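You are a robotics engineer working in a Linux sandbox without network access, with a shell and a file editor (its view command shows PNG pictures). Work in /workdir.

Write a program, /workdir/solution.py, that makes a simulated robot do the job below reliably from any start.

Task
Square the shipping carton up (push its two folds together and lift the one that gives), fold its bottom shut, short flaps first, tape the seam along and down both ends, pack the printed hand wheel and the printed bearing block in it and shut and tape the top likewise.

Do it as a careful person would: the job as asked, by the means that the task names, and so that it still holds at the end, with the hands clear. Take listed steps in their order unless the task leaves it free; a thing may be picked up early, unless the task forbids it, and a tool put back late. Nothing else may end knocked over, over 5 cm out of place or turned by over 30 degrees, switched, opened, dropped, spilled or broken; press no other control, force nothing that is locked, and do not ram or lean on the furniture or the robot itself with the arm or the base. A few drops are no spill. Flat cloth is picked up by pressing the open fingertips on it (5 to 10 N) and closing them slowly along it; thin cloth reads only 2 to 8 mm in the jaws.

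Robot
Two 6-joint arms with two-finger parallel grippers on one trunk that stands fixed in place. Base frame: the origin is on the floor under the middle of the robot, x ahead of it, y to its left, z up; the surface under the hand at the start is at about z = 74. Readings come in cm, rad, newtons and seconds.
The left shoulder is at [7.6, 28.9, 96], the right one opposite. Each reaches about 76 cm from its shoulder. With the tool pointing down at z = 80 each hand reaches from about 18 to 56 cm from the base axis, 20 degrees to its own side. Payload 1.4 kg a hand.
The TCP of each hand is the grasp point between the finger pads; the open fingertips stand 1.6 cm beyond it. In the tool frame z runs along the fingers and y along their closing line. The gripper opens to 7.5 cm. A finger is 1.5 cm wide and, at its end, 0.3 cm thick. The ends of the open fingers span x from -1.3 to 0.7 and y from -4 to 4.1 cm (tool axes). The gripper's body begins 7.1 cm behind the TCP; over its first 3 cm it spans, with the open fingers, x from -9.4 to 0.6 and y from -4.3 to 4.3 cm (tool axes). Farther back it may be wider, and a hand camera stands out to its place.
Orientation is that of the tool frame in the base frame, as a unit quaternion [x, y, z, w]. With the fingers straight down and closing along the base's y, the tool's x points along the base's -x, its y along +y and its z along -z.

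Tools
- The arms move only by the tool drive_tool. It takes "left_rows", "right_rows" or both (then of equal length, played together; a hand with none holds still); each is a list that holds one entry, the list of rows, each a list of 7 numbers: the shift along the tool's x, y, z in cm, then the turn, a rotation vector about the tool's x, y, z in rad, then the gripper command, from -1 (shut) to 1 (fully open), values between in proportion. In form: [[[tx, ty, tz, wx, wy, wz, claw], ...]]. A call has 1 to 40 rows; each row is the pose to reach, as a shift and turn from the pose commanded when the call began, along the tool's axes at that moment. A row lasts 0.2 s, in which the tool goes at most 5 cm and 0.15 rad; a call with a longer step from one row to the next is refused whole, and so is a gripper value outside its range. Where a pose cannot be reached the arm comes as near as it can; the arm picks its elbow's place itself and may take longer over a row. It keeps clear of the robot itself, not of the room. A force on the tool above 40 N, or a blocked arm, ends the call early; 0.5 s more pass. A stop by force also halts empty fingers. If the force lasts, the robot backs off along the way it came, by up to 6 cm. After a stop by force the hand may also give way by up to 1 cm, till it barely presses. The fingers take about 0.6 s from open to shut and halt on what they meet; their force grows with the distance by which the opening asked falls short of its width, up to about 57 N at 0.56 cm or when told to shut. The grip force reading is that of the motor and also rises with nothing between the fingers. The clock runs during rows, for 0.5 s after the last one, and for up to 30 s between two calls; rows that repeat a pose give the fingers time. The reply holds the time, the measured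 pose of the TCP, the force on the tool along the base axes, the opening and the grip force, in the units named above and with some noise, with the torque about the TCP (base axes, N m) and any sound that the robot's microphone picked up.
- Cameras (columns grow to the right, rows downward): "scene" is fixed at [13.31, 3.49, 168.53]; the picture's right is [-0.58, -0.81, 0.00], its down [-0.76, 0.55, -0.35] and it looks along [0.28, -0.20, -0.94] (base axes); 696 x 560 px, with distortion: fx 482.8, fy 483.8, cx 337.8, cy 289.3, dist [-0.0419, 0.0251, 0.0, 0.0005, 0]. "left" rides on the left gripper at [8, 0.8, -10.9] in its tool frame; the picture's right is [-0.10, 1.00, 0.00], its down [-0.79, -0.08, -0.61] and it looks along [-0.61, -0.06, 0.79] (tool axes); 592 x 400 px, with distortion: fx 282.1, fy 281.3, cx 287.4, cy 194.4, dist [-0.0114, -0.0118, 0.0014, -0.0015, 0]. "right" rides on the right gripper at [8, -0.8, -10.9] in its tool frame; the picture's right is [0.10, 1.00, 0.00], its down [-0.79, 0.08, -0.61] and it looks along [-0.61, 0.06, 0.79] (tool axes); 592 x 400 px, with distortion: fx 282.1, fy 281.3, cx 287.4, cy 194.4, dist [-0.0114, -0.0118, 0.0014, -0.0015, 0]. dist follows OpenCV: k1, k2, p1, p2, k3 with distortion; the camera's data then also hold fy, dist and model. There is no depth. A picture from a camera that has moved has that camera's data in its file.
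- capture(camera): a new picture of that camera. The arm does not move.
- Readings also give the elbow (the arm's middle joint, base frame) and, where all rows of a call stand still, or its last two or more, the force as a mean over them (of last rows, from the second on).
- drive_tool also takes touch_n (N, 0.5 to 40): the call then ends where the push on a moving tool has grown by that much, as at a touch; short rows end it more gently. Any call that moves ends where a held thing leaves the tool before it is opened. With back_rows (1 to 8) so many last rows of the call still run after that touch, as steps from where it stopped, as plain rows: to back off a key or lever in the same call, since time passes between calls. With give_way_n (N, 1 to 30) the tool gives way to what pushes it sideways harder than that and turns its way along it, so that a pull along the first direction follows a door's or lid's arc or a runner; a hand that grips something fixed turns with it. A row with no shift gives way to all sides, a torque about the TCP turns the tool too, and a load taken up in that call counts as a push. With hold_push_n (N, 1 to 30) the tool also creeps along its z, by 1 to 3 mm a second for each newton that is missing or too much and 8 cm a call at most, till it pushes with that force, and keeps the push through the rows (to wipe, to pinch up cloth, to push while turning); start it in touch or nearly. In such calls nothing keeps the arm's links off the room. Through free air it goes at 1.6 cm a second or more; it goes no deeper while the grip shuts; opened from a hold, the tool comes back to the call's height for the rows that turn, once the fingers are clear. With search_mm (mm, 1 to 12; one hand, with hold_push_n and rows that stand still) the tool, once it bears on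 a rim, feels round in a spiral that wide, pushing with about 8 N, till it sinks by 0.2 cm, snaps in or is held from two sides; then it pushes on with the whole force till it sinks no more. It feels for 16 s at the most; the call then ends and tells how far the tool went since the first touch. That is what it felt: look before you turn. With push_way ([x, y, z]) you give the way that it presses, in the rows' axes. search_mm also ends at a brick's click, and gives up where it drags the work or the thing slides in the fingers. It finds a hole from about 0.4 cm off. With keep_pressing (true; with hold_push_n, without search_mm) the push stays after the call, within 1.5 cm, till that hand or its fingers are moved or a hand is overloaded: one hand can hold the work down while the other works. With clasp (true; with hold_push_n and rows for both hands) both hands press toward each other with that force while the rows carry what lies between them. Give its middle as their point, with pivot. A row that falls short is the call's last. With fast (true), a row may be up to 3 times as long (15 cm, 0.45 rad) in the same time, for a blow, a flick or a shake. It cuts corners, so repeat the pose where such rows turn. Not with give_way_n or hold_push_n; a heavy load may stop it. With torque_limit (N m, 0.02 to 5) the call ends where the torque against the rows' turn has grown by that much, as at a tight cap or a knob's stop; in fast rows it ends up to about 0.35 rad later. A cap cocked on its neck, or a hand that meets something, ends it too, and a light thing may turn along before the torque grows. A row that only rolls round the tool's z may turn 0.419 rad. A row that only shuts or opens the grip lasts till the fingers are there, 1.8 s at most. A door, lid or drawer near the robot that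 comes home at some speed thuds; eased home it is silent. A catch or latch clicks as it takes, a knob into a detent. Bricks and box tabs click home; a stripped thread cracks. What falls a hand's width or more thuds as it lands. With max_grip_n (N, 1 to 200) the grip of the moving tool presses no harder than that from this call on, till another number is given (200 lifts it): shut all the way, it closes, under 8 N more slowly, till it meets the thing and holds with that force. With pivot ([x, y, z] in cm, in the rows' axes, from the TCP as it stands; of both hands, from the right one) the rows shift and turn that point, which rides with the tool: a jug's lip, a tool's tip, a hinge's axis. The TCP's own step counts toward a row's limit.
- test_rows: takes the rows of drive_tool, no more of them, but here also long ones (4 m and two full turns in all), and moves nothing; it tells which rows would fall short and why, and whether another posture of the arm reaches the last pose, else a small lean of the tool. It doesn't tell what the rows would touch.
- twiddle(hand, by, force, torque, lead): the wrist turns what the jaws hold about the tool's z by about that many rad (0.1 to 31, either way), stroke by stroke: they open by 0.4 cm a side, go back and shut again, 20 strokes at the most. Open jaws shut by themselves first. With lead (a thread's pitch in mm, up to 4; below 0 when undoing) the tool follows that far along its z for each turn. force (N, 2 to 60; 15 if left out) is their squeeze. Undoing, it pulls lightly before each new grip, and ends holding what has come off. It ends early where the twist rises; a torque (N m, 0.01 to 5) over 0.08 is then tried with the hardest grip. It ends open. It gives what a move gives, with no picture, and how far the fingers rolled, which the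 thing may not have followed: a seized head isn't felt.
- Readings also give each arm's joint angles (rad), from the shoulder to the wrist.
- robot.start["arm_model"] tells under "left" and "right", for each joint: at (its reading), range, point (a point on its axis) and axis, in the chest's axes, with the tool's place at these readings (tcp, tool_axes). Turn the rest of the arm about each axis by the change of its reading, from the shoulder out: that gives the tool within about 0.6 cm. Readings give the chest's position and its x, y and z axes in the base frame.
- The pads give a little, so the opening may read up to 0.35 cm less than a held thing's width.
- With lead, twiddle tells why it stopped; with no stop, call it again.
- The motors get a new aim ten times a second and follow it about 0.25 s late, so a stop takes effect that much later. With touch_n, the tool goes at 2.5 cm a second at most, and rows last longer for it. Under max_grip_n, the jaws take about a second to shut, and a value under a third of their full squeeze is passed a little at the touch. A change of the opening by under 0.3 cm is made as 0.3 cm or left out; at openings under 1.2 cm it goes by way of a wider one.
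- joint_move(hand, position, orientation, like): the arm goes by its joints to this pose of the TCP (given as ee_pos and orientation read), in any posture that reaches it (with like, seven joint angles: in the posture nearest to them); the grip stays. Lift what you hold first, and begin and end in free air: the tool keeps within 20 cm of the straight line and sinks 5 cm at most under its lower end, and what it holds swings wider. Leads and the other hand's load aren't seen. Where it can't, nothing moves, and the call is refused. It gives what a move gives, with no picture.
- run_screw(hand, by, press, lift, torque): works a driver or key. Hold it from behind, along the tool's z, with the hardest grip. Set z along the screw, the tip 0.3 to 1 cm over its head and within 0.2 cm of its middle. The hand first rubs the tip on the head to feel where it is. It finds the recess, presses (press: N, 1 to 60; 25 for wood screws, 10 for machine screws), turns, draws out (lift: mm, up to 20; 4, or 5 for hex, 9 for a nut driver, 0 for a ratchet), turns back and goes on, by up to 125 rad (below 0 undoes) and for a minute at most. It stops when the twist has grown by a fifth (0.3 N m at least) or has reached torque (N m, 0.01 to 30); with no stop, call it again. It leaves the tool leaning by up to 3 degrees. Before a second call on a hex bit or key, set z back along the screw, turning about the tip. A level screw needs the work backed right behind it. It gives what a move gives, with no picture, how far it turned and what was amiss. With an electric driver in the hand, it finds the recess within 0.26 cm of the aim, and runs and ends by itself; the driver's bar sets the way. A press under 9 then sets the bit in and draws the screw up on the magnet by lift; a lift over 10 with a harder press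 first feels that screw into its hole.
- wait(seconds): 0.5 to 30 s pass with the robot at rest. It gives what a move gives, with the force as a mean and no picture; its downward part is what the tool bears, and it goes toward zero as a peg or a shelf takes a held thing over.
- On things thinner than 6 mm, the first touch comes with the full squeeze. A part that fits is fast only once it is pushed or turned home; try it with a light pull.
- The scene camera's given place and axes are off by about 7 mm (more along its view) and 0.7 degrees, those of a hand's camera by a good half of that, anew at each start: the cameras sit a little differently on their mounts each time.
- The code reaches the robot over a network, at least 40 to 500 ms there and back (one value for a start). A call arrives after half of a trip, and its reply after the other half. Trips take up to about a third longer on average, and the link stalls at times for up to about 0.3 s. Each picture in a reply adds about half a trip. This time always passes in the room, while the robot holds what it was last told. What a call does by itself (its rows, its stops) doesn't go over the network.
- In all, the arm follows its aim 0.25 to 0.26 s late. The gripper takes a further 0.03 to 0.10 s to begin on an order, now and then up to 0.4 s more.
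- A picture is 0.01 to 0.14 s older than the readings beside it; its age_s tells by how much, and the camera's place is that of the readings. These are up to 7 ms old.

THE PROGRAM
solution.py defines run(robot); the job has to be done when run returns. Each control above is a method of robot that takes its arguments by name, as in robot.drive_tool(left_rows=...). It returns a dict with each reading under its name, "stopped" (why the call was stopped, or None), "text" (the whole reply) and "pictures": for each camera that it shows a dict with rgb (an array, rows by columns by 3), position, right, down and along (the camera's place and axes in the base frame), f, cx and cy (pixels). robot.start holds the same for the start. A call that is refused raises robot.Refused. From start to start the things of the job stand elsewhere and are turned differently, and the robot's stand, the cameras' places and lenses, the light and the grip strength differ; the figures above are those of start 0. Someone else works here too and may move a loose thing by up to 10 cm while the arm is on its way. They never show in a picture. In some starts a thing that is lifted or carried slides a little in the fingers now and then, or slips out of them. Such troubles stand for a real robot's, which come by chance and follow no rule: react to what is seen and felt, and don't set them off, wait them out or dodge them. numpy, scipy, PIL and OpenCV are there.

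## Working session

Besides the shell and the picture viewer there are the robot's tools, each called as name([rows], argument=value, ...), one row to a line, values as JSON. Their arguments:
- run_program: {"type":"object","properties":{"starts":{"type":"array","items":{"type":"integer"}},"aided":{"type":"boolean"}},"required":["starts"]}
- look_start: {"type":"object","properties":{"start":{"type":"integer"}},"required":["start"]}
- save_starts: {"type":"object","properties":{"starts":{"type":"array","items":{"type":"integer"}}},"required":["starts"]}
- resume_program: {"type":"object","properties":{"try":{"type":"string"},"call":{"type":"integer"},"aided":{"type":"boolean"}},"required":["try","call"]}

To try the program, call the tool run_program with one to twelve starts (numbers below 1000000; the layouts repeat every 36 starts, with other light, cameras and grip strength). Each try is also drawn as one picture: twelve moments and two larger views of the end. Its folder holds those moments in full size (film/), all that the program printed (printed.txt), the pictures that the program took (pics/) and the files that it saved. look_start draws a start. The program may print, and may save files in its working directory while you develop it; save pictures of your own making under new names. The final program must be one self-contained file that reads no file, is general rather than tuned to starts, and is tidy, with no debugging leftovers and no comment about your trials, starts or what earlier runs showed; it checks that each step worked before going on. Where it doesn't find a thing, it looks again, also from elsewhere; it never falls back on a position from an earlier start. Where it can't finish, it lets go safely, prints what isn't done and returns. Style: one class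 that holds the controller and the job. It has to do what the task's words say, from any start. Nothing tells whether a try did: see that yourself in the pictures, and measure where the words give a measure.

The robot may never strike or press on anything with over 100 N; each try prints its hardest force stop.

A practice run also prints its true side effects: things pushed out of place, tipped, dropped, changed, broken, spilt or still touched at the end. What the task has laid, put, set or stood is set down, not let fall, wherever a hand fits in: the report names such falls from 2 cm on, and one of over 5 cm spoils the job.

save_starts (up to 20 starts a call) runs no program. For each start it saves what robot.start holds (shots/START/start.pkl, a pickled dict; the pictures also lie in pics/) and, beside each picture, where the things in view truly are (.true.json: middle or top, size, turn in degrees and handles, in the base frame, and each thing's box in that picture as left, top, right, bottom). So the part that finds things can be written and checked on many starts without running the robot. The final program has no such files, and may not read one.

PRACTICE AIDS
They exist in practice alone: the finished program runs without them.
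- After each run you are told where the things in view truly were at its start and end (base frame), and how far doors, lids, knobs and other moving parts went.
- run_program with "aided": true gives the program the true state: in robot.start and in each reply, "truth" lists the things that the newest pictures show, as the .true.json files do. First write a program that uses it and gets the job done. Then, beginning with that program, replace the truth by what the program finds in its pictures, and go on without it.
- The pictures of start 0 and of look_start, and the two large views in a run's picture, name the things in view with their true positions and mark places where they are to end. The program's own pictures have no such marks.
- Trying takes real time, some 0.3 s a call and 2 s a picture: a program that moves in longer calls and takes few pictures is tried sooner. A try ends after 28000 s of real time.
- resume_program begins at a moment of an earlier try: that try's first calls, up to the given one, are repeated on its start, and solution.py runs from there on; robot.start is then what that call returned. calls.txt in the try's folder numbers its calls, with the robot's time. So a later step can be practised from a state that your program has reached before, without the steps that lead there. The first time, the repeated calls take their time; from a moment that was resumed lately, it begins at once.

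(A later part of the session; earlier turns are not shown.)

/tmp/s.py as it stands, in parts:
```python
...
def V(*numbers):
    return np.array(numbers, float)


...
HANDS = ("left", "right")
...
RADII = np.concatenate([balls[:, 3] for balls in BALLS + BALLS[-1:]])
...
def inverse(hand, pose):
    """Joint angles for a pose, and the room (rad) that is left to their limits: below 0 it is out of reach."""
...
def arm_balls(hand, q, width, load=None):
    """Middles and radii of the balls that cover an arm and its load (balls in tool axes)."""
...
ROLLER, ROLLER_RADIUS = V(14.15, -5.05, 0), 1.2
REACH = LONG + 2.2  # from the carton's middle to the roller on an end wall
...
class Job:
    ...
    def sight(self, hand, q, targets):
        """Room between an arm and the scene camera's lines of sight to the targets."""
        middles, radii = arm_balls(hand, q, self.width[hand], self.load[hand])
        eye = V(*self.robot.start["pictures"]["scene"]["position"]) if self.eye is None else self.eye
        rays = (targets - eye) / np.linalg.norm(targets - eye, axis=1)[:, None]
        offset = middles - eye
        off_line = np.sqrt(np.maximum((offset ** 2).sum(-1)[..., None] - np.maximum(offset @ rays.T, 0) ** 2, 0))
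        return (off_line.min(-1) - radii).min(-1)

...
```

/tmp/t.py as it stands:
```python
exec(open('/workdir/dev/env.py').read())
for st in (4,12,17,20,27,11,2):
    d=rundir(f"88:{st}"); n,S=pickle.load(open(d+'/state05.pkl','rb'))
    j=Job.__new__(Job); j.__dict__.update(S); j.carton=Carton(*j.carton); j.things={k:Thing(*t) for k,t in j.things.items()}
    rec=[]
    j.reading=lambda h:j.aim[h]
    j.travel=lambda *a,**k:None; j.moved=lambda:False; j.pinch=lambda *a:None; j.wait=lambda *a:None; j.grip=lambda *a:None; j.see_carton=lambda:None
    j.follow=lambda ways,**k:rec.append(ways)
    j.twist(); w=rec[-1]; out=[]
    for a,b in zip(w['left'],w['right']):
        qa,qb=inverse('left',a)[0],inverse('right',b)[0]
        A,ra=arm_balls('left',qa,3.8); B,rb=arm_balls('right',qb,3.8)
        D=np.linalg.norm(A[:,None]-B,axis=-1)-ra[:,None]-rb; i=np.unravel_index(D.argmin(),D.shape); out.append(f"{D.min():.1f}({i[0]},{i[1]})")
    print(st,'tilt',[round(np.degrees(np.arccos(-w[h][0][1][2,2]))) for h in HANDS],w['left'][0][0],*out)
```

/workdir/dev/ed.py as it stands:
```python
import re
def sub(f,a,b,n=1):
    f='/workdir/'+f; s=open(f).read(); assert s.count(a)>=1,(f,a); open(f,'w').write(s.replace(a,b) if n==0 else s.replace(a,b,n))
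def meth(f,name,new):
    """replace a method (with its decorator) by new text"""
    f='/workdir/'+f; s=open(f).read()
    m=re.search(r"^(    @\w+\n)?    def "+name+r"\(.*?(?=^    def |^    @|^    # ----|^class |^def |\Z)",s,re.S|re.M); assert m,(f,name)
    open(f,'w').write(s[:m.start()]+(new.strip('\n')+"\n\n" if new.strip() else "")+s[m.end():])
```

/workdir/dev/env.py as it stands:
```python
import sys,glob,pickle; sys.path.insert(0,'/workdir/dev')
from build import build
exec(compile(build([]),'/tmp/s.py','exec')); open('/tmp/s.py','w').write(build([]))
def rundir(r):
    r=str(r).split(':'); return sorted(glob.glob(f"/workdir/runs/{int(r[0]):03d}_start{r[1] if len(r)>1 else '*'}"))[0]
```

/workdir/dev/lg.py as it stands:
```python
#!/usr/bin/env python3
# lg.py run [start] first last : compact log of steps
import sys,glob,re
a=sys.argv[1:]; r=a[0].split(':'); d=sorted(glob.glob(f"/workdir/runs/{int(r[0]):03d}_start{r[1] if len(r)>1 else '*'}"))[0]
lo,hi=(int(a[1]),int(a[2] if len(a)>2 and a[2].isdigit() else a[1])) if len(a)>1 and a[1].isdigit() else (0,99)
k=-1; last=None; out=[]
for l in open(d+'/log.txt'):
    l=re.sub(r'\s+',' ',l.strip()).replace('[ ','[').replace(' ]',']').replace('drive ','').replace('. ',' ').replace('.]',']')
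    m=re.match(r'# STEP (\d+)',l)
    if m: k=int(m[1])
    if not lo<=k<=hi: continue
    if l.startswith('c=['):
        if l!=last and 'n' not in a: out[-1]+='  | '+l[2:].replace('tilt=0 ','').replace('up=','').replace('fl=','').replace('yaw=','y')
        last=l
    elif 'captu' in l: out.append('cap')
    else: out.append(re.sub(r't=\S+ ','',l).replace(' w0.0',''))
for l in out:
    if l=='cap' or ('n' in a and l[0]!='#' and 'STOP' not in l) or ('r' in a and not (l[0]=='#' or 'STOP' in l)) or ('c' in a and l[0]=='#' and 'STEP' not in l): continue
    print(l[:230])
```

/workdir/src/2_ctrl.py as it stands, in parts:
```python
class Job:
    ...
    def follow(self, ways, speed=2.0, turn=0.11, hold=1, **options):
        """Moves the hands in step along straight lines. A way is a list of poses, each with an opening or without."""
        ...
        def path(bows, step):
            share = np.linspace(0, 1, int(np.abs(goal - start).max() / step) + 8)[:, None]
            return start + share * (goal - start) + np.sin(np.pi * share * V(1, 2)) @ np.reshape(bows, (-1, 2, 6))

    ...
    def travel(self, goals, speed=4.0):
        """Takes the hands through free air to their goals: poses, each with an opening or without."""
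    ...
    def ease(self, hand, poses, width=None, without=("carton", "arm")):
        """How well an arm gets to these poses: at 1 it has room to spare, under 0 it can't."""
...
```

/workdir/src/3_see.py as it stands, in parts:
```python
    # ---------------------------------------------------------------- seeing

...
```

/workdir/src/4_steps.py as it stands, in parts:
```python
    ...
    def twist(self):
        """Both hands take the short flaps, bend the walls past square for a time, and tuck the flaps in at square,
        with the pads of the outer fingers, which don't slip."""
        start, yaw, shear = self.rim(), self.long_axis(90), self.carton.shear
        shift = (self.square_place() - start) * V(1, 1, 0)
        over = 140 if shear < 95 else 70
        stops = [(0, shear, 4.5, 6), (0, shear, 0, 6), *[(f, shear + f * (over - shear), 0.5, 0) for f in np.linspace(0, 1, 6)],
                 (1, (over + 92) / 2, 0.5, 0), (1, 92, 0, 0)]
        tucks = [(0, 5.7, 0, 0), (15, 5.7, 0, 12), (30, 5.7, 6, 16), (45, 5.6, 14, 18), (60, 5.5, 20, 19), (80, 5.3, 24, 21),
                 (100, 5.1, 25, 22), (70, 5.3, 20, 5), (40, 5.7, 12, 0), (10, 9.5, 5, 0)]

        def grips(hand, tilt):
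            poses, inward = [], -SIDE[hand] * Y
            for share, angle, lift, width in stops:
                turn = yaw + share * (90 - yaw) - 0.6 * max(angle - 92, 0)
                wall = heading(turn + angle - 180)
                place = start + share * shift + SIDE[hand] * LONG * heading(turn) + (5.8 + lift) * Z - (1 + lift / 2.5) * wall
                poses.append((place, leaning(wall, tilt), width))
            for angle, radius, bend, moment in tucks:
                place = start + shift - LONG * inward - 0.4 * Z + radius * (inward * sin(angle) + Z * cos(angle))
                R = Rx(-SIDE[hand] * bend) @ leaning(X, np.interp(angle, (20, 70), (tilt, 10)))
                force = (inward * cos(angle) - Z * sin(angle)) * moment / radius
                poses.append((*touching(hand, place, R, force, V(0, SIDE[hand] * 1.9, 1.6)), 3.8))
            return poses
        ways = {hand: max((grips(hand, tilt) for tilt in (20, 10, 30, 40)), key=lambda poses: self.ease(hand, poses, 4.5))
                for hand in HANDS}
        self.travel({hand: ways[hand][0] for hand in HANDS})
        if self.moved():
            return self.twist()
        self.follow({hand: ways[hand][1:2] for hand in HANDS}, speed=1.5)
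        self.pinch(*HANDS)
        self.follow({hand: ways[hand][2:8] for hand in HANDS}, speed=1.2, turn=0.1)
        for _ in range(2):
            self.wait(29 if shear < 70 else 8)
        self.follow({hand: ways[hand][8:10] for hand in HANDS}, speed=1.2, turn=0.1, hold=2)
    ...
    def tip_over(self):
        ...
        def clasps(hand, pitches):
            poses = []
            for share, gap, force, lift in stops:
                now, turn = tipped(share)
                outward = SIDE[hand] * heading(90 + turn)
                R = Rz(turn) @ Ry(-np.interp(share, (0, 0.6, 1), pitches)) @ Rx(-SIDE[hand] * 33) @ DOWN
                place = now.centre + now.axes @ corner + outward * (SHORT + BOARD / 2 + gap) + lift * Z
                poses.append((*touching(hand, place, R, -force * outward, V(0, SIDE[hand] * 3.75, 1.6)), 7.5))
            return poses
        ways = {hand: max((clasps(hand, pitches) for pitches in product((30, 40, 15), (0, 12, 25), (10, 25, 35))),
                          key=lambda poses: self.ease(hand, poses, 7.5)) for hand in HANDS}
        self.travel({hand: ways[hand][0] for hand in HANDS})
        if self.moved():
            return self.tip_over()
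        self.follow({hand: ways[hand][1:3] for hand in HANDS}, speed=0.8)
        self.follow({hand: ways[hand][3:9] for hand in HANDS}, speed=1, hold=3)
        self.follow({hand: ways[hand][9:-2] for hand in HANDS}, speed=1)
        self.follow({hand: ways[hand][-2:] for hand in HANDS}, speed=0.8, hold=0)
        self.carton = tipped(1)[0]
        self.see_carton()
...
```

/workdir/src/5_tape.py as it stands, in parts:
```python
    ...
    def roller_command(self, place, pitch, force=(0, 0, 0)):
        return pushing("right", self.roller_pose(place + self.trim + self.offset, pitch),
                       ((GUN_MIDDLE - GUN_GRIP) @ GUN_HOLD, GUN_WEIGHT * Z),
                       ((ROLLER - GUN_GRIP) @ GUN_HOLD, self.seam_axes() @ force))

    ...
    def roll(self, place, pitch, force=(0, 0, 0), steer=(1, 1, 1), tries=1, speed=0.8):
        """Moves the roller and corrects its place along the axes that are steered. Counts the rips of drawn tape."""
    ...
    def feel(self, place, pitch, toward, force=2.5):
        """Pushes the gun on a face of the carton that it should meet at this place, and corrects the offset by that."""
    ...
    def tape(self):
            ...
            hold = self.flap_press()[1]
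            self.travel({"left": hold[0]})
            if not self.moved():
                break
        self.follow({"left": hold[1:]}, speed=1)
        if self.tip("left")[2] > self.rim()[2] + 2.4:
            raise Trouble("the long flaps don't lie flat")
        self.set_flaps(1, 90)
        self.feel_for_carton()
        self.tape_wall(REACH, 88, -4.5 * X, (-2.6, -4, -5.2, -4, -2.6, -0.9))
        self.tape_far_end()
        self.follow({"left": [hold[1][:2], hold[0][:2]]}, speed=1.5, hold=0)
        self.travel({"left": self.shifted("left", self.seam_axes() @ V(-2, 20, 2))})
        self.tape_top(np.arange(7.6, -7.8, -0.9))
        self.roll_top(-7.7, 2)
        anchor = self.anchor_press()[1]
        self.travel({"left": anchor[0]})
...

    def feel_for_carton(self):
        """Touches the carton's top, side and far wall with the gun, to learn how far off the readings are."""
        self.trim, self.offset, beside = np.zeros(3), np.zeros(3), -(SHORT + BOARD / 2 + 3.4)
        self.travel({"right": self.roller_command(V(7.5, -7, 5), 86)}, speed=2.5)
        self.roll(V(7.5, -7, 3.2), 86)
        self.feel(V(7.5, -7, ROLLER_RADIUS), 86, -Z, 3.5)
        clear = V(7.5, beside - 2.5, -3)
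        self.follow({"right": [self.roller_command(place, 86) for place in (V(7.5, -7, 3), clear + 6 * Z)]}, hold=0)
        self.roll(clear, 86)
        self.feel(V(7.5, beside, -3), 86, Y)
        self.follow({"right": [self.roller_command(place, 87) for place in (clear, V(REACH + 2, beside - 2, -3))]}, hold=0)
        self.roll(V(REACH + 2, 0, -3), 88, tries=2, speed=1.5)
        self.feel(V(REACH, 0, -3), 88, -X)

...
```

```bash
cd /workdir && python3 dev/lg.py 88:11 10 10 r | cut -c1-150 | head -48
```

```text
# STEP 10 tape
# SEEN c=[45.7 -3.7 86.4] up=-t yaw=154 tilsh=87 fl=94 53 95 53|-1 - - 0 WANT c=[45.7 -3.6 86.6] up=-t yaw=154 tilsh=87 fl=90 53|0 0
# ROLL [7.5 -7 3.2] 86 [0 0 0] read [7.6 -6.7 3.2] true~ [7.4 -6.8 3.5] off [0 0 0]
# ROLL [7.5 -7 1.2] 86 [-0 -0 -3.5] read [6.9 -7.4 1] true~ [6.6 -7.5 1.1] off [0 0 0]
# FEEL [0 0 -0.2]
# ROLL [7.5 -13.8 -3] 86 [0 0 0] read [7.9 -13.6 -3] true~ [7.8 -13.7 -2.9] off [0 0 -0.2]
# ROLL [7.5 -11.3 -3] 86 [0 2.5 0] read [8 -10.4 -2.7] true~ [7.9 -10.7 -2.4] off [0 0 -0.2]
# ROLL [7.5 -9.8 -3] 86 [0 2.5 0] read [7.8 -9.2 -3] true~ [7.8 -10.5 -2.7] off [0 0 -0.2]
# FEEL [0 2 -0.2]
# ROLL [14.9 0 -3] 88 [0 0 0] read [14.8 2.3 -3.3] true~ [14.6 2 -3.2] off [0 2 -0.2]
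# ROLL [12.9 0 -3] 88 [-2.5 -0 -0] read [13.2 2 -3.4] true~ [12.7 1.4 -3.4] off [0 2 -0.2]
# FEEL [0.3 2 -0.2]
# ROLL [12.9 0 -2.6] 88 [-4.5 -0 -0] read [13.7 2 -2.9] true~ [12.8 1.4 -3] off [0.3 2 -0.2] RIP
# ROLL [12.9 0 -4] 88 [-4.5 -0 -0] read [13.6 2.1 -4] true~ [12.9 1.4 -4.2] off [0.3 2 -0.2]
# ROLL [12.9 0 -5.2] 88 [-4.5 -0 -0] read [13.6 2.1 -5.3] true~ [12.8 1.5 -5.6] off [0.3 2 -0.2] RIP
# ROLL [12.9 0 -4] 88 [-4.5 -0 -0] read [13.6 2 -4.6] true~ [12.8 1.4 -4.8] off [0.3 2 -0.2]
# ROLL [12.9 0 -2.6] 88 [-4.5 -0 -0] read [13.6 1.8 -3] true~ [12.8 1.2 -3.1] off [0.3 2 -0.2] RIP
# ROLL [12.9 0 -0.9] 88 [-4.5 -0 -0] read [13.6 2 -0.9] true~ [12.8 1.5 -1.1] off [0.3 2 -0.2] RIP
# ROLL [13.7 0 -0.5] 88 [0 0 0] read [14.1 2.4 -0.2] true~ [13.8 2.1 -0.1] off [0.3 2 -0.2]
# ROLL [13.2 0 3.2] 86 [0 0 0] read [13.6 2.1 3.2] true~ [13.5 1.7 3.3] off [0.3 2 -0.2]
# ROLL [7.6 0 3.2] 83 [0 0 0] read [7.9 2.1 3.2] true~ [7.9 1.7 3.4] off [0.3 2 -0.2]
# ROLL [7.6 0 1.2] 83 [-0 -0 -3.5] read [7.8 2 1.1] true~ [7.5 1.4 1.2] off [0.3 2 -0.2] RIP
# ROLL [7.6 0 1.2] 82 [-0 -0 -7] read [8.1 2.2 1.4] true~ [7.6 1.6 1.1] off [0.3 2 -0.1]
# ROLL [8.4 0 1.2] 82 [-0 -0 -7] read [8.3 2 1.3] true~ [7.6 1.6 1.1] off [0.3 2 -0.3]
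# ROLL [9.1 0 1.2] 83 [-0 -0 -7] read [8.7 2.2 1.3] true~ [8.2 1.8 1.1] off [0.3 2 -0.4]
# ROLL [9.7 0 1.2] 83 [-0 -0 -7] read [9.4 2.1 1.3] true~ [8.8 1.7 1] off [0.3 2 -0.4]
# ROLL [10.2 0 1.2] 83 [-0 -0 -7] read [10.1 2 1.3] true~ [9.5 1.6 1.1] off [0.3 2 -0.4] RIP
# ROLL [7.6 0 1.2] 82 [-0 -0 -7] read [10 2.3 1.4] true~ [9.6 1.8 1.1] off [0.3 2 -0.4]
# ROLL [6.7 0 1.2] 81 [-0 -0 -7] read [7.8 1.9 1.4] true~ [7.4 1.3 1.1] off [0.3 2 -0.3] RIP
# ROLL [5.8 0 1.2] 80 [-0 -0 -7] read [6.7 2.3 1.5] true~ [6.2 1.6 1.1] off [0.3 2 -0.3] RIP
# ROLL [4.9 0 1.2] 80 [-0 -0 -7] read [5.4 1.9 1.5] true~ [4.8 0.6 1.1] off [0.3 2 -0.2] RIP
# ROLL [4 0 1.2] 79 [-0 -0 -7] read [4.1 2.1 1.5] true~ [3.6 0.7 1.1] off [0.3 2 -0.2] RIP
# ROLL [3.1 0 1.2] 78 [-0 -0 -7] read [3.3 2 1.5] true~ [2.8 0.6 1.1] off [0.3 2 -0.2]
# ROLL [2.2 0 1.2] 76 [-0 -0 -7] read [2.5 2.1 1.6] true~ [2 0.5 1.1] off [0.3 2 -0.2] RIP
# ROLL [1.3 0 1.2] 74 [-0 -0 -7] read [1.3 2.1 1.6] true~ [0.8 0.5 1.1] off [0.3 2 -0.1]
# ROLL [0.4 0 1.2] 71 [-0 -0 -7] read [0.5 1.9 1.7] true~ [0 0.3 1.2] off [0.3 2 -0.1] RIP
# ROLL [-0.5 0 1.2] 69 [-0 -0 -7] read [-0.2 1.9 1.8] true~ [-0.7 0.3 1.2] off [0.3 2 0]
# ROLL [-1.4 0 1.2] 67 [-0 -0 -7] read [-1 2 1.8] true~ [-1.5 0.3 1.2] off [0.3 2 0.1] RIP
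# ROLL [-2.3 0 1.2] 64 [-0 -0 -7] read [-2.1 2 1.9] true~ [-2.7 0.3 1.2] off [0.3 2 0.1]
# ROLL [-3.2 0 1.2] 61 [-0 -0 -7] read [-3.1 2 1.9] true~ [-3.5 0.4 1.3] off [0.3 2 0.2] RIP
# ROLL [-4.1 0 1.2] 59 [-0 -0 -7] read [-3.7 2 2] true~ [-4.2 0.2 1.3] off [0.3 2 0.2]
# ROLL [-5 0 1.2] 56 [-0 -0 -7] read [-4.9 1.9 2] true~ [-5.3 0.2 1.3] off [0.3 2 0.3] RIP
# ROLL [-5.9 0 1.2] 53 [-0 -0 -7] read [-5.5 2 2.1] true~ [-5.9 0.1 1.3] off [0.3 2 0.3]
# ROLL [-6.8 0 1.2] 51 [-0 -0 -7] read [-6.7 1.9 2] true~ [-7.1 0.1 1.3] off [0.3 2 0.4] RIP
# ROLL [-7.7 0 1.2] 48 [-0 -0 -7] read [-7.3 1.9 2.1] true~ [-7.7 0.1 1.3] off [0.3 2 0.3]
# ROLL [-7.7 0 1.2] 48 [-0 -0 -2] read [-8.2 2.1 1.3] true~ [-8.6 0.8 1.3] off [0.3 2 0.4]
# ROLL [-7.7 0 1.2] 48 [-0 -0 -6] read [-6.1 1.8 2] true~ [-6.7 1.4 1.3] off [0.3 2 -0.4] RIP
# ROLL [-8.4 0 1.2] 46 [-0 -0 -6] read [-7.1 0.5 2] true~ [-7.5 0.9 1.3] off [0.3 2 0.3] RIP
```

```bash
cd /workdir && python3 dev/lg.py 88:11 10 10 r | cut -c7-150 | sed -n '49,72p' | sed 's/-0 /0 /g; s/true~//; s/off//'; echo; for s in 17 20 12 2; do python3 dev/lg.py 88:$s 10 20 r | grep -A1 "ROLL .7.5 -13.8\|ROLL .7.5 -11.3\|ROLL .7.5 -9.8" | grep "ROLL\|FEEL" | grep -v "14.9" | sed 's/.*read//; s/off.*//' | tr '\n' ' '; echo; done
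```

```text
 [-9.1 0 1.2] 43 [0 0 -6] read [-12 2.5 -0.8]  [-12.4 3.1 -1.3]  [0.3 2 0.3]
 [-14.1 0 -1.5] 36 [0 0 0] read [-14 3.4 -1.3]  [-14.2 4.1 -1.6]  [0.2 2 0.3]
 [-14.1 0 -3] 36 [0 0 0] read [-13.9 2.3 -2.8]  [-14 2.9 -3]  [0.2 2 0.3]
 [-12.9 0 -3] 36 [2.5 0 0] read [-11.9 1.6 -2.3]  [-12.2 2.1 -2.5]  [0.2 2 0.3]
 [-11.4 0 -3] 36 [2.5 0 0] read [-11.9 2.9 -3]  [-12.2 3.2 -3.2]  [0.2 2 0.3]
 [1 2 0.3]
 [-12.9 0 -2.6] 36 [4.2 0 -0.5] read [-12 1.9 -2.7]  [-12.1 1.8 -2.8]  [1 2 0.3]
 [-12.9 0 -1.2] 36 [4.2 0 -0.5] read [-12 1.3 -1.6]  [-12.2 1.4 -1.7]  [1 2 0.3]
 [-12.9 0 -2.6] 36 [4.2 0 -0.5] read [-11.9 1.8 -2]  [-12.1 1.9 -2.2]  [1 2 0.3]
 [-12.9 0 -4] 36 [4.2 0 -0.5] read [-12 2.4 -3.3]  [-12.1 2.4 -3.5]  [1 2 0.3]
 [-12.9 0 -5.2] 36 [4.2 0 -0.5] read [-12 2.5 -4.6]  [-12.1 2.5 -4.8]  [1 2 0.3]
 [-13.7 0 -2.6] 36 [0 0 0] read [-12.5 2.8 -2.4]  [-12.7 3.1 -2.7]  [1 2.8 0.3]
 [-12.9 0 -2.6] 36 [4.2 0 -0.5] read [-11.7 2.6 -2.2]  [-12 2.5 -2.5]  [1 2.8 0.3]
 [-12.9 0 -1.2] 36 [4.2 0 -0.5] read [-11.9 2.3 -1.7]  [-12.1 2.3 -1.8]  [1 2.8 0.3]
 [-12.9 0 -2.6] 36 [4.2 0 -0.5] read [-11.8 2.9 -2.1]  [-12.1 2.8 -2.3]  [1 2.8 0.3]
 [-12.9 0 -4] 36 [4.2 0 -0.5] read [-11.8 3.3 -3.2]  [-12.1 3.1 -3.5]  [1 2.8 0.3]
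 [-12.9 0 -5.2] 36 [4.2 0 -0.5] read [-11.9 3.2 -4.6]  [-12.1 3 -4.9]  [1 2.8 0.3]
 [-13.7 0 -2.6] 36 [0 0 0] read [-12.9 1.4 -2.5]  [-13 1.4 -2.9]  [1 1.2 0.3]
 [-12.9 0 -2.6] 36 [4.2 0 -0.5] read [-11.9 0.9 -2.4]  [-12.1 0.7 -2.6]  [1 1.2 0.3] RIP SNAP
 [-12.9 0 -1.2] 36 [4.2 0 -0.5] read [-11.9 0.8 -2]  [-12.1 0.6 -2.1]  [1 1.2 0.3]
 [-12.9 0 -2.6] 36 [4.2 0 -0.5] read [-11.9 1.2 -2.2]  [-12.1 1.1 -2.4]  [1 1.2 0.3]
 [-12.9 0 -4] 36 [4.2 0 -0.5] read [-11.8 1.7 -3.2]  [-12.1 1.4 -3.4]  [1 1.2 0.3]
 [-12.9 0 -5.2] 36 [4.2 0 -0.5] read [-11.9 1.7 -4.4]  [-12.1 1.3 -4.8]  [1 1.2 0.3]
 [-13.7 0 -2.6] 36 [0 0 0] read [-12.5 3.4 -2.5]  [-12.7 3.4 -2.9]  [1 3.5 0.3]

 [7.9 -13.2 -3.2] true~ [7.4 -13.5 -3.1]   [7.6 -10.6 -2.7] true~ [7.3 -11 -2.7]   [7.7 -9.5 -3.3] true~ [7.4 -10.6 -3]  # FEEL [0 1.8 -0.2]  [7.7 -13.6 -2.9] true~ [7 -14 -3.2]   [7.8 -10.4 -2.4] true~ [7.3 -10.9 -2.6]   [7.9 -9.2 -2.9] true~ [7.3 -10.1 -3]  # FEEL [0 2.1 -0] 
 [7.8 -13.3 -3.5] true~ [7.7 -13.7 -3.1]   [7.7 -10.3 -2.9] true~ [7.7 -10.9 -2.6]   [7.7 -9.3 -3.7] true~ [7.7 -10.8 -3.3]  # FEEL [0 1.9 -0.6]  [7.7 -13.5 -3.5] true~ [7.4 -13.8 -3.3]   [7.7 -10.7 -2.9] true~ [7.4 -11.1 -2.7]  # FEEL [0 0.5 -0.3] 
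 [7.8 -13.7 -3.2] true~ [7.6 -13.3 -2.9]   [7.6 -10.9 -2.9] true~ [7.6 -11.2 -2.5]  # FEEL [0 0.4 -0.3]  [7.6 -13.8 -2.8] true~ [7.6 -13.7 -2.8]   [7.8 -10.7 -2.5] true~ [8 -10.9 -2.5]   [7.8 -9.4 -2.9] true~ [7.9 -10.1 -2.9]  # FEEL [0 1.8 0.1] 
 [7.5 -13.4 -3.1] true~ [8.2 -13.2 -2.6]   [7.7 -10.7 -2.9] true~ [8.3 -10.9 -2.3]  # FEEL [0 0.5 -0.3]  [7.7 -13.7 -3.1] true~ [8 -13.4 -2.7]   [7.3 -10.8 -2.9] true~ [7.7 -10.7 -2.4]  # FEEL [0 0.5 -0.1] 
```

```bash
cd /workdir && cat > /tmp/e.py <<'EOF'
import sys; sys.path.insert(0,'/workdir/dev')
from ed import *
sub('src/4_steps.py','''tucks = [(0, 5.7, 0, 0), (15, 5.7, 0, 12), (30, 5.7, 6, 16), (45, 5.6, 14, 18), (60, 5.5, 20, 19), (80, 5.3, 24, 21),
                 (100, 5.1, 25, 22), (70, 5.3, 20, 5), (40, 5.7, 12, 0), (10, 9.5, 5, 0)]''',
'''tucks = [(0, 5.7, -3, 0), (15, 5.7, -4, 12), (30, 5.7, 3, 16), (45, 5.6, 12, 18), (60, 5.5, 19, 19), (80, 5.3, 24, 21),
                 (100, 5.1, 25, 22), (70, 5.3, 20, 5), (40, 5.7, 10, 0), (10, 9.5, 0, 0)]''')
sub('src/4_steps.py','''        ways = {hand: max((grips(hand, tilt) for tilt in (20, 10, 30, 40)), key=lambda poses: self.ease(hand, poses, 4.5))
                for hand in HANDS}
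''','''        ways = self.best_pair({hand: [grips(hand, tilt) for tilt in (20, 10, 30, 40)] for hand in HANDS}, 4.5)
''')
sub('src/4_steps.py','''        ways = {hand: max((clasps(hand, pitches) for pitches in product((30, 40, 15), (0, 12, 25), (10, 25, 35))),
                          key=lambda poses: self.ease(hand, poses, 7.5)) for hand in HANDS}
''','''        ways = self.best_pair({hand: [clasps(hand, pitches) for pitches in product((30, 40, 15), (0, 12, 25), (10, 25, 35))]
                               for hand in HANDS}, 7.5)
''')
sub('src/2_ctrl.py','''    # ---------------------------------------------------------------- seeing''','''XX''') if 0 else None
open('/workdir/src/2_ctrl.py','a').write('''    def best_pair(self, options, width):
        """Of several ways for each hand, the two that the arms can best go at the same time."""
        rated = [[(self.ease(hand, way, width), way, arm_balls(hand, [inverse(hand, pose)[0] for pose in way], width)[0][:, :16])
                  for way in options[hand]] for hand in HANDS]

        def merit(pair):
            (ease, _, left), (other_ease, _, right) = pair
            room = (np.linalg.norm(left[:, :, None] - right[:, None], axis=-1) - RADII[:16, None] - RADII[:16]).min()
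            return 2 * min(ease, other_ease, room / 2 - 0.5) + 0.1 * (ease + other_ease)
        return {hand: way for hand, (_, way, _) in zip(HANDS, max(product(*rated), key=merit))}

''')
meth('src/5_tape.py','feel_for_carton','''
    def feel_for_carton(self):
        """Touches the carton's top and far wall with the gun, to learn how far off the readings are."""
        self.trim, self.offset = np.zeros(3), np.zeros(3)
        self.travel({"right": self.roller_command(V(7.5, -6, 5), 86)}, speed=2.5)
        self.roll(V(7.5, -6, 3.2), 86)
        self.feel(V(7.5, -6, ROLLER_RADIUS), 86, -Z, 3.5)
        self.follow({"right": [self.roller_command(place, 87) for place in (V(7.5, -6, 3), V(REACH + 2, 0, 3))]}, hold=0)
        self.roll(V(REACH + 2, 0, -3), 88, tries=2, speed=1.5)
        self.feel(V(REACH, 0, -3), 88, -X)
''')
EOF
python3 /tmp/e.py; python3 /tmp/t.py; for s in 17 20 12 2 11; do python3 dev/lg.py 88:$s 10 20 r | grep "ROLL .12.9 0 -3\]\|ROLL .11.4 0 -3\]\|ROLL .-12.9 0 -3\]\|ROLL .-11.4 0 -3\]" | sed 's/ROLL//; s/\] .. \[.*read//; s/off.*//' | tr '\n' ' '; echo; done
```

```text
4 tilt [40, 20] [41.   1.  97.8] 4.4(11,9) 0.7(11,10) 1.2(35,28) 1.6(33,27) 2.1(33,27) 3.1(31,25) 4.9(31,25) 2.5(33,27) 3.2(35,28) 3.1(11,9)
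12 tilt [40, 10] [42.2  1.7 97.8] 5.8(11,10) 2.4(11,10) 1.2(35,28) 1.7(33,27) 2.1(33,27) 3.1(31,25) 4.9(31,25) 2.5(33,27) 3.1(35,28) 4.5(11,10)
17 tilt [40, 10] [41.  -4.3 97.8] 5.4(11,10) 2.2(11,10) 1.2(35,28) 1.6(33,27) 2.1(33,27) 3.1(31,25) 5.0(31,25) 2.4(33,27) 3.1(35,28) 4.2(11,10)
20 tilt [40, 10] [41.  -4.3 97.8] 5.4(11,10) 2.2(11,10) 1.2(35,28) 1.6(33,27) 2.1(33,27) 3.1(31,25) 5.0(31,25) 2.4(33,27) 3.1(35,28) 4.2(11,10)
27 tilt [40, 10] [41.   1.7 97.8] 5.7(11,10) 2.3(11,10) 1.2(35,28) 1.7(33,27) 2.1(33,27) 3.1(31,25) 4.9(31,25) 2.5(33,27) 3.1(35,28) 4.5(11,10)
11 tilt [40, 10] [44.  -1.3 97.8] 5.7(11,10) 2.3(11,10) 1.2(35,28) 1.7(33,27) 2.1(33,27) 3.1(31,25) 4.9(31,25) 2.4(33,27) 3.1(35,28) 4.5(11,10)
2 tilt [40, 20] [41.   0.4 97.8] 4.4(11,9) 0.7(11,10) 1.2(35,28) 1.6(33,27) 2.1(33,27) 3.1(31,25) 4.9(31,25) 2.5(33,27) 3.2(35,28) 3.1(11,9)
#  [12.9 0 -3 [13.9 1.8 -3.1] true~ [13.2 1.1 -3.3]  #  [-12.9 0 -3 [-11.8 0.9 -1.7] true~ [-11.9 -0.4 -2.2]  #  [-11.4 0 -3 [-11.8 2.7 -2.4] true~ [-11.8 1.2 -3]  #  [12.9 0 -3 [14.1 2.2 -2.9] true~ [13.1 1.2 -3.3]  #  [-12.9 0 -3 [-11.9 1.4 -1.6] true~ [-12 -0.9 -2.2]  #  [-11.4 0 -3 [-11.9 3 -2.3] true~ [-11.9 0.5 -2.9]  
#  [12.9 0 -3 [13.8 2 -3.8] true~ [13.4 1.2 -3.8]  #  [-12.9 0 -3 [-12.5 0.3 -1.3] true~ [-12.4 -0.5 -2.1]  #  [-11.4 0 -3 [-12.4 2.5 -2.3] true~ [-12.3 1.5 -3]  #  [12.9 0 -3 [13.9 0.3 -3.6] true~ [13.3 -0.3 -3.8]  #  [-12.9 0 -3 [-12.5 -0.3 -1.3] true~ [-12.3 -0.9 -2.1]  #  [-11.4 0 -3 [-12.5 1.4 -2.2] true~ [-12.2 0.5 -3.1]  
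#  [12.9 0 -3 [13.3 0.2 -3.3] true~ [12.9 0 -3.4]  #  [-12.9 0 -3 [-12.5 -0.6 -2] true~ [-12.4 -0.4 -2.4]  #  [-11.4 0 -3 [-12.5 1.3 -2.9] true~ [-12.4 0.9 -3.3]  #  [12.9 0 -3 [12.7 1.7 -3.1] true~ [12.8 0.7 -3.6]  #  [-12.9 0 -3 [-13.1 0.8 -1.2] true~ [-12.7 -0.1 -1.9]  #  [-11.4 0 -3 [-12.9 2.5 -2.4] true~ [-12.4 1.4 -3.1]  
#  [12.9 0 -3 [11 0.2 -3.7] true~ [11.5 0.1 -3.3]  #  [11.4 0 -3 [11.3 0.7 -3.3] true~ [11.6 0.7 -2.9]  #  [-12.9 0 -3 [-13.2 -1 -3.4] true~ [-13.1 -1.3 -2.9]  #  [-11.4 0 -3 [-13.2 1.3 -4.3] true~ [-13.1 0.7 -3.8]  #  [12.9 0 -3 [11.4 0.3 -3.4] true~ [11.6 0.3 -3.2]  #  [11.4 0 -3 [11.6 0.7 -3.1] true~ [11.7 0.7 -2.9]  #  [-12.9 0 -3 [-13.4 -0.8 -3.2] true~ [-13.2 -1.2 -2.6]  #  [-11.4 0 -3 [-13.4 1.4 -4] true~ [-13.2 0.7 -3.4]  
#  [12.9 0 -3 [13.2 2 -3.4] true~ [12.7 1.4 -3.4]  #  [-12.9 0 -3 [-11.9 1.6 -2.3] true~ [-12.2 2.1 -2.5]  #  [-11.4 0 -3 [-11.9 2.9 -3] true~ [-12.2 3.2 -3.2]  
```

```bash
cd /workdir && cat > /tmp/e.py <<'EOF'
import sys; sys.path.insert(0,'/workdir/dev')
from ed import *
sub('src/4_steps.py','''[(0, 5.7, -3, 0), (15, 5.7, -4, 12), (30, 5.7, 3, 16), (45, 5.6, 12, 18), (60, 5.5, 19, 19),''','''[(0, 5.7, 0, 0), (15, 5.7, 3, 12), (30, 5.7, 8, 16), (45, 5.6, 14, 18), (60, 5.5, 20, 19),''')
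sub('src/4_steps.py','''(40, 5.7, 10, 0), (10, 9.5, 0, 0)]''','''(40, 5.7, 12, 0), (10, 9.5, 5, 0)]''')
EOF
python3 /tmp/e.py; python3 /tmp/t.py | cut -c1-90
cat > dev/data.py <<'EOF'
exec(open('/workdir/dev/env.py').read())
def caps(runs=("081","088"),cam="scene"):
    for r in runs:
        for d in sorted(glob.glob(f"/workdir/runs/{r}_start*")):
            for f in sorted(glob.glob(d+f"/cap*_{cam}.pkl")):
                c=pickle.load(open(f,'rb')); c['file']=f; c['start']=int(d.split('start')[-1]); c['id']=f"{r}:{c['start']}:{f.split('cap')[-1][:3]}"; yield c
def sheet(ims,cols,path='/tmp/a.png'):
    while len(ims)%cols: ims.append(ims[0]*0)
    cv2.imwrite(path,np.vstack([np.hstack(ims[i:i+cols]) for i in range(0,len(ims),cols)])[...,::-1])
EOF
cat > /tmp/t2.py <<'EOF'
exec(open('/workdir/dev/data.py').read())
ims=[]
for s in range(0,36,1):
    p=pickle.load(open(f'/workdir/shots/{s}/start.pkl','rb'))['pictures']['scene']
    if s==0: print({k:(v if k!='rgb' else v.shape) for k,v in p.items()})
    im=cv2.resize(p['rgb'],(290,233),interpolation=cv2.INTER_AREA); cv2.putText(im,str(s),(4,16),0,.6,(255,255,0),2); ims.append(im)
sheet(ims[:20],5); sheet(ims[20:],4,'/tmp/b.png')
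EOF
python3 /tmp/t2.py
```

```text
4 tilt [40, 30] [41.   1.  97.9] 4.9(11,11) 3.6(11,11) 2.5(34,28) 2.0(33,27) 2.4(33,27) 3.
12 tilt [40, 20] [42.2  1.8 97.9] 6.3(11,9) 4.2(35,28) 2.6(35,28) 2.1(33,27) 2.3(33,27) 3.
17 tilt [40, 20] [41.  -4.2 97.9] 6.2(11,10) 4.2(35,28) 2.6(35,28) 2.0(33,27) 2.3(33,27) 3
20 tilt [40, 20] [41.  -4.2 97.9] 6.2(11,10) 4.2(35,28) 2.6(35,28) 2.0(33,27) 2.3(33,27) 3
27 tilt [30, 20] [41.2  1.8 98.1] 4.8(11,11) 3.5(11,11) 2.6(34,28) 2.0(33,27) 2.3(33,27) 3
11 tilt [40, 20] [44.  -1.2 97.9] 6.4(11,9) 4.2(35,28) 2.6(35,28) 2.0(33,27) 2.3(33,27) 3.
2 tilt [40, 30] [41.   0.5 97.9] 4.9(11,11) 3.6(11,11) 2.5(34,28) 2.0(33,27) 2.4(33,27) 3.
{'position': array([ 13.3,   3.5, 168.5]), 'right': array([-0.6, -0.8,  0. ]), 'down': array([-0.8,  0.5, -0.3]), 'along': array([ 0.3, -0.2, -0.9]), 'f': 482.8, 'cx': 337.8, 'cy': 289.3, 'fy': 483.8, 'dist': array([-0.,  0.,  0.,  0.,  0.]), 'model': 'radial', 'age_s': 0.117, 'rgb': (560, 696, 3)}
```

View /tmp/a.png

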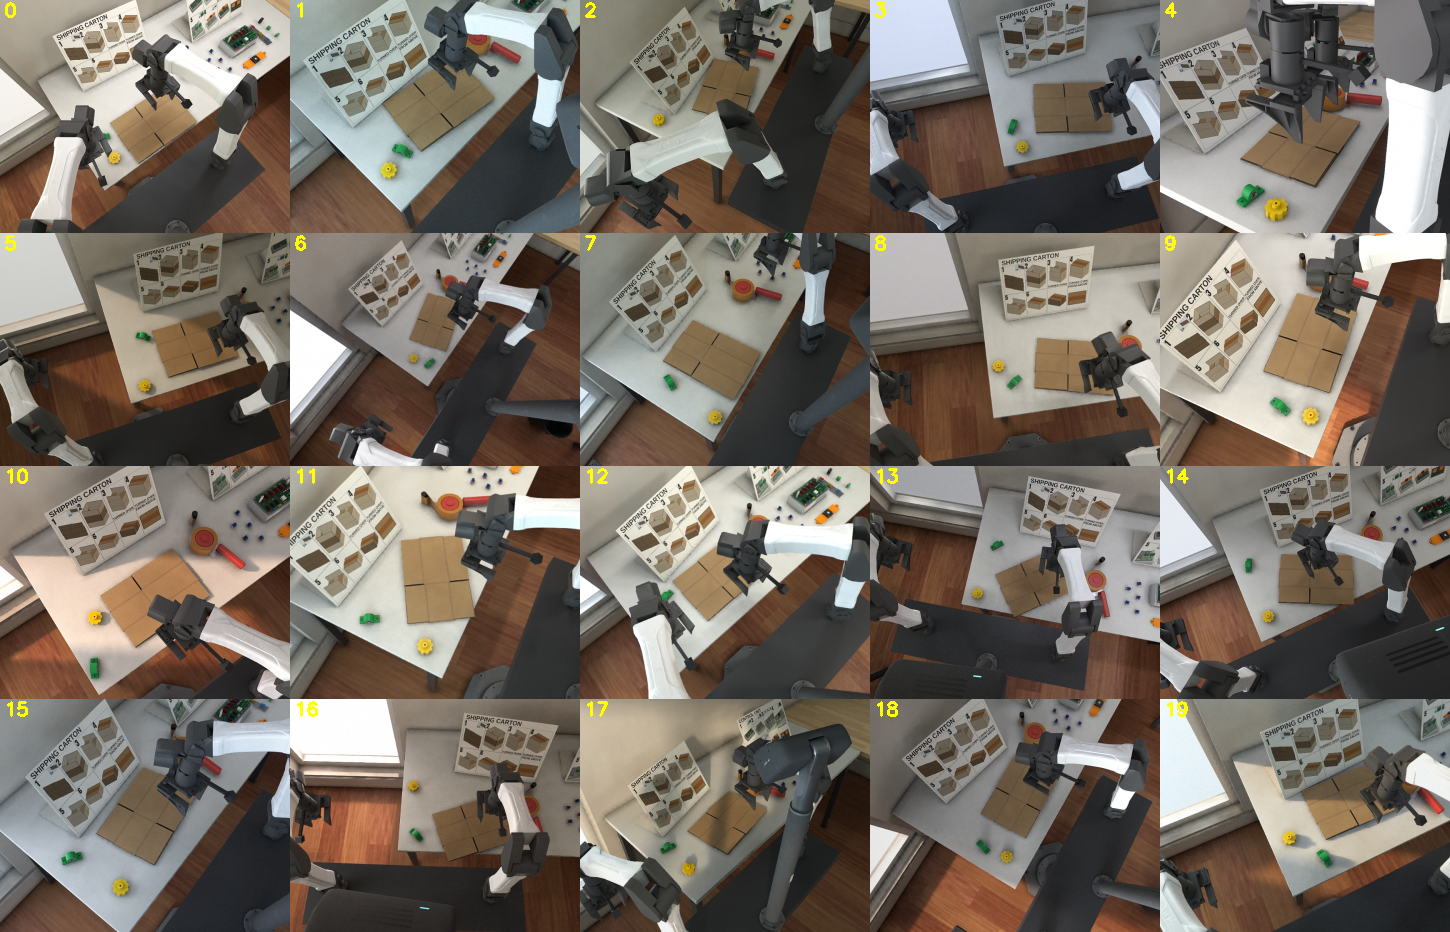

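```bash
cd /workdir && cat >> dev/data.py <<'EOF'
def proj(pic,P):
    d=(np.asarray(P,float)-pic['position'])@np.column_stack([pic['right'],pic['down'],pic['along']])
    x,y=d[...,0]/d[...,2],d[...,1]/d[...,2]; k1,k2,p1,p2,k3=pic['dist']; r=x*x+y*y; g=1+r*(k1+r*(k2+r*k3))
    return np.stack([pic['cx']+pic['f']*(x*g+2*p1*x*y+p2*(r+2*x*x)),pic['cy']+pic['fy']*(y*g+p1*(r+2*y*y)+2*p2*x*y)],-1)
def crop(pic,centre,cm=22,size=200,img=None):
    u,v=proj(pic,centre); s=cm*pic['f']/((centre-pic['position'])@pic['along'])*2/size
    M=np.array([[s,0,u-s*size/2],[0,s,v-s*size/2]])
    return cv2.warpAffine(pic['rgb'] if img is None else img,M,(size,size),flags=cv2.WARP_INVERSE_MAP|cv2.INTER_LINEAR),lambda uv:(uv-M[:,2])/s
EOF
cat > /tmp/t2.py <<'EOF'
exec(open('/workdir/dev/data.py').read())
ims=[]; by={}
for c in caps(): by.setdefault(c['id'][:-4],{})[c['k']]=c
print({k:len(v) for k,v in by.items()})
for run in ("088:17","088:20","088:12","088:2","081:33"):
    for k in (3,4,6,8,10,11,20):
        c=by[run].get(k) or list(by[run].values())[-1]
        im=crop(c['pic'],c['carton'][0],21,210)[0]; im=np.clip(im*(200/np.percentile(im,90)),0,255).astype('u1'); ims.append(im)
sheet(ims,7)
EOF
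python3 /tmp/t2.py
```

```text
{'081:0': 17, '081:11': 9, '081:17': 1, '081:27': 15, '081:33': 17, '081:7': 9, '088:11': 9, '088:12': 17, '088:17': 17, '088:2': 16, '088:20': 17, '088:27': 9, '088:4': 6, '088:7': 2}
```

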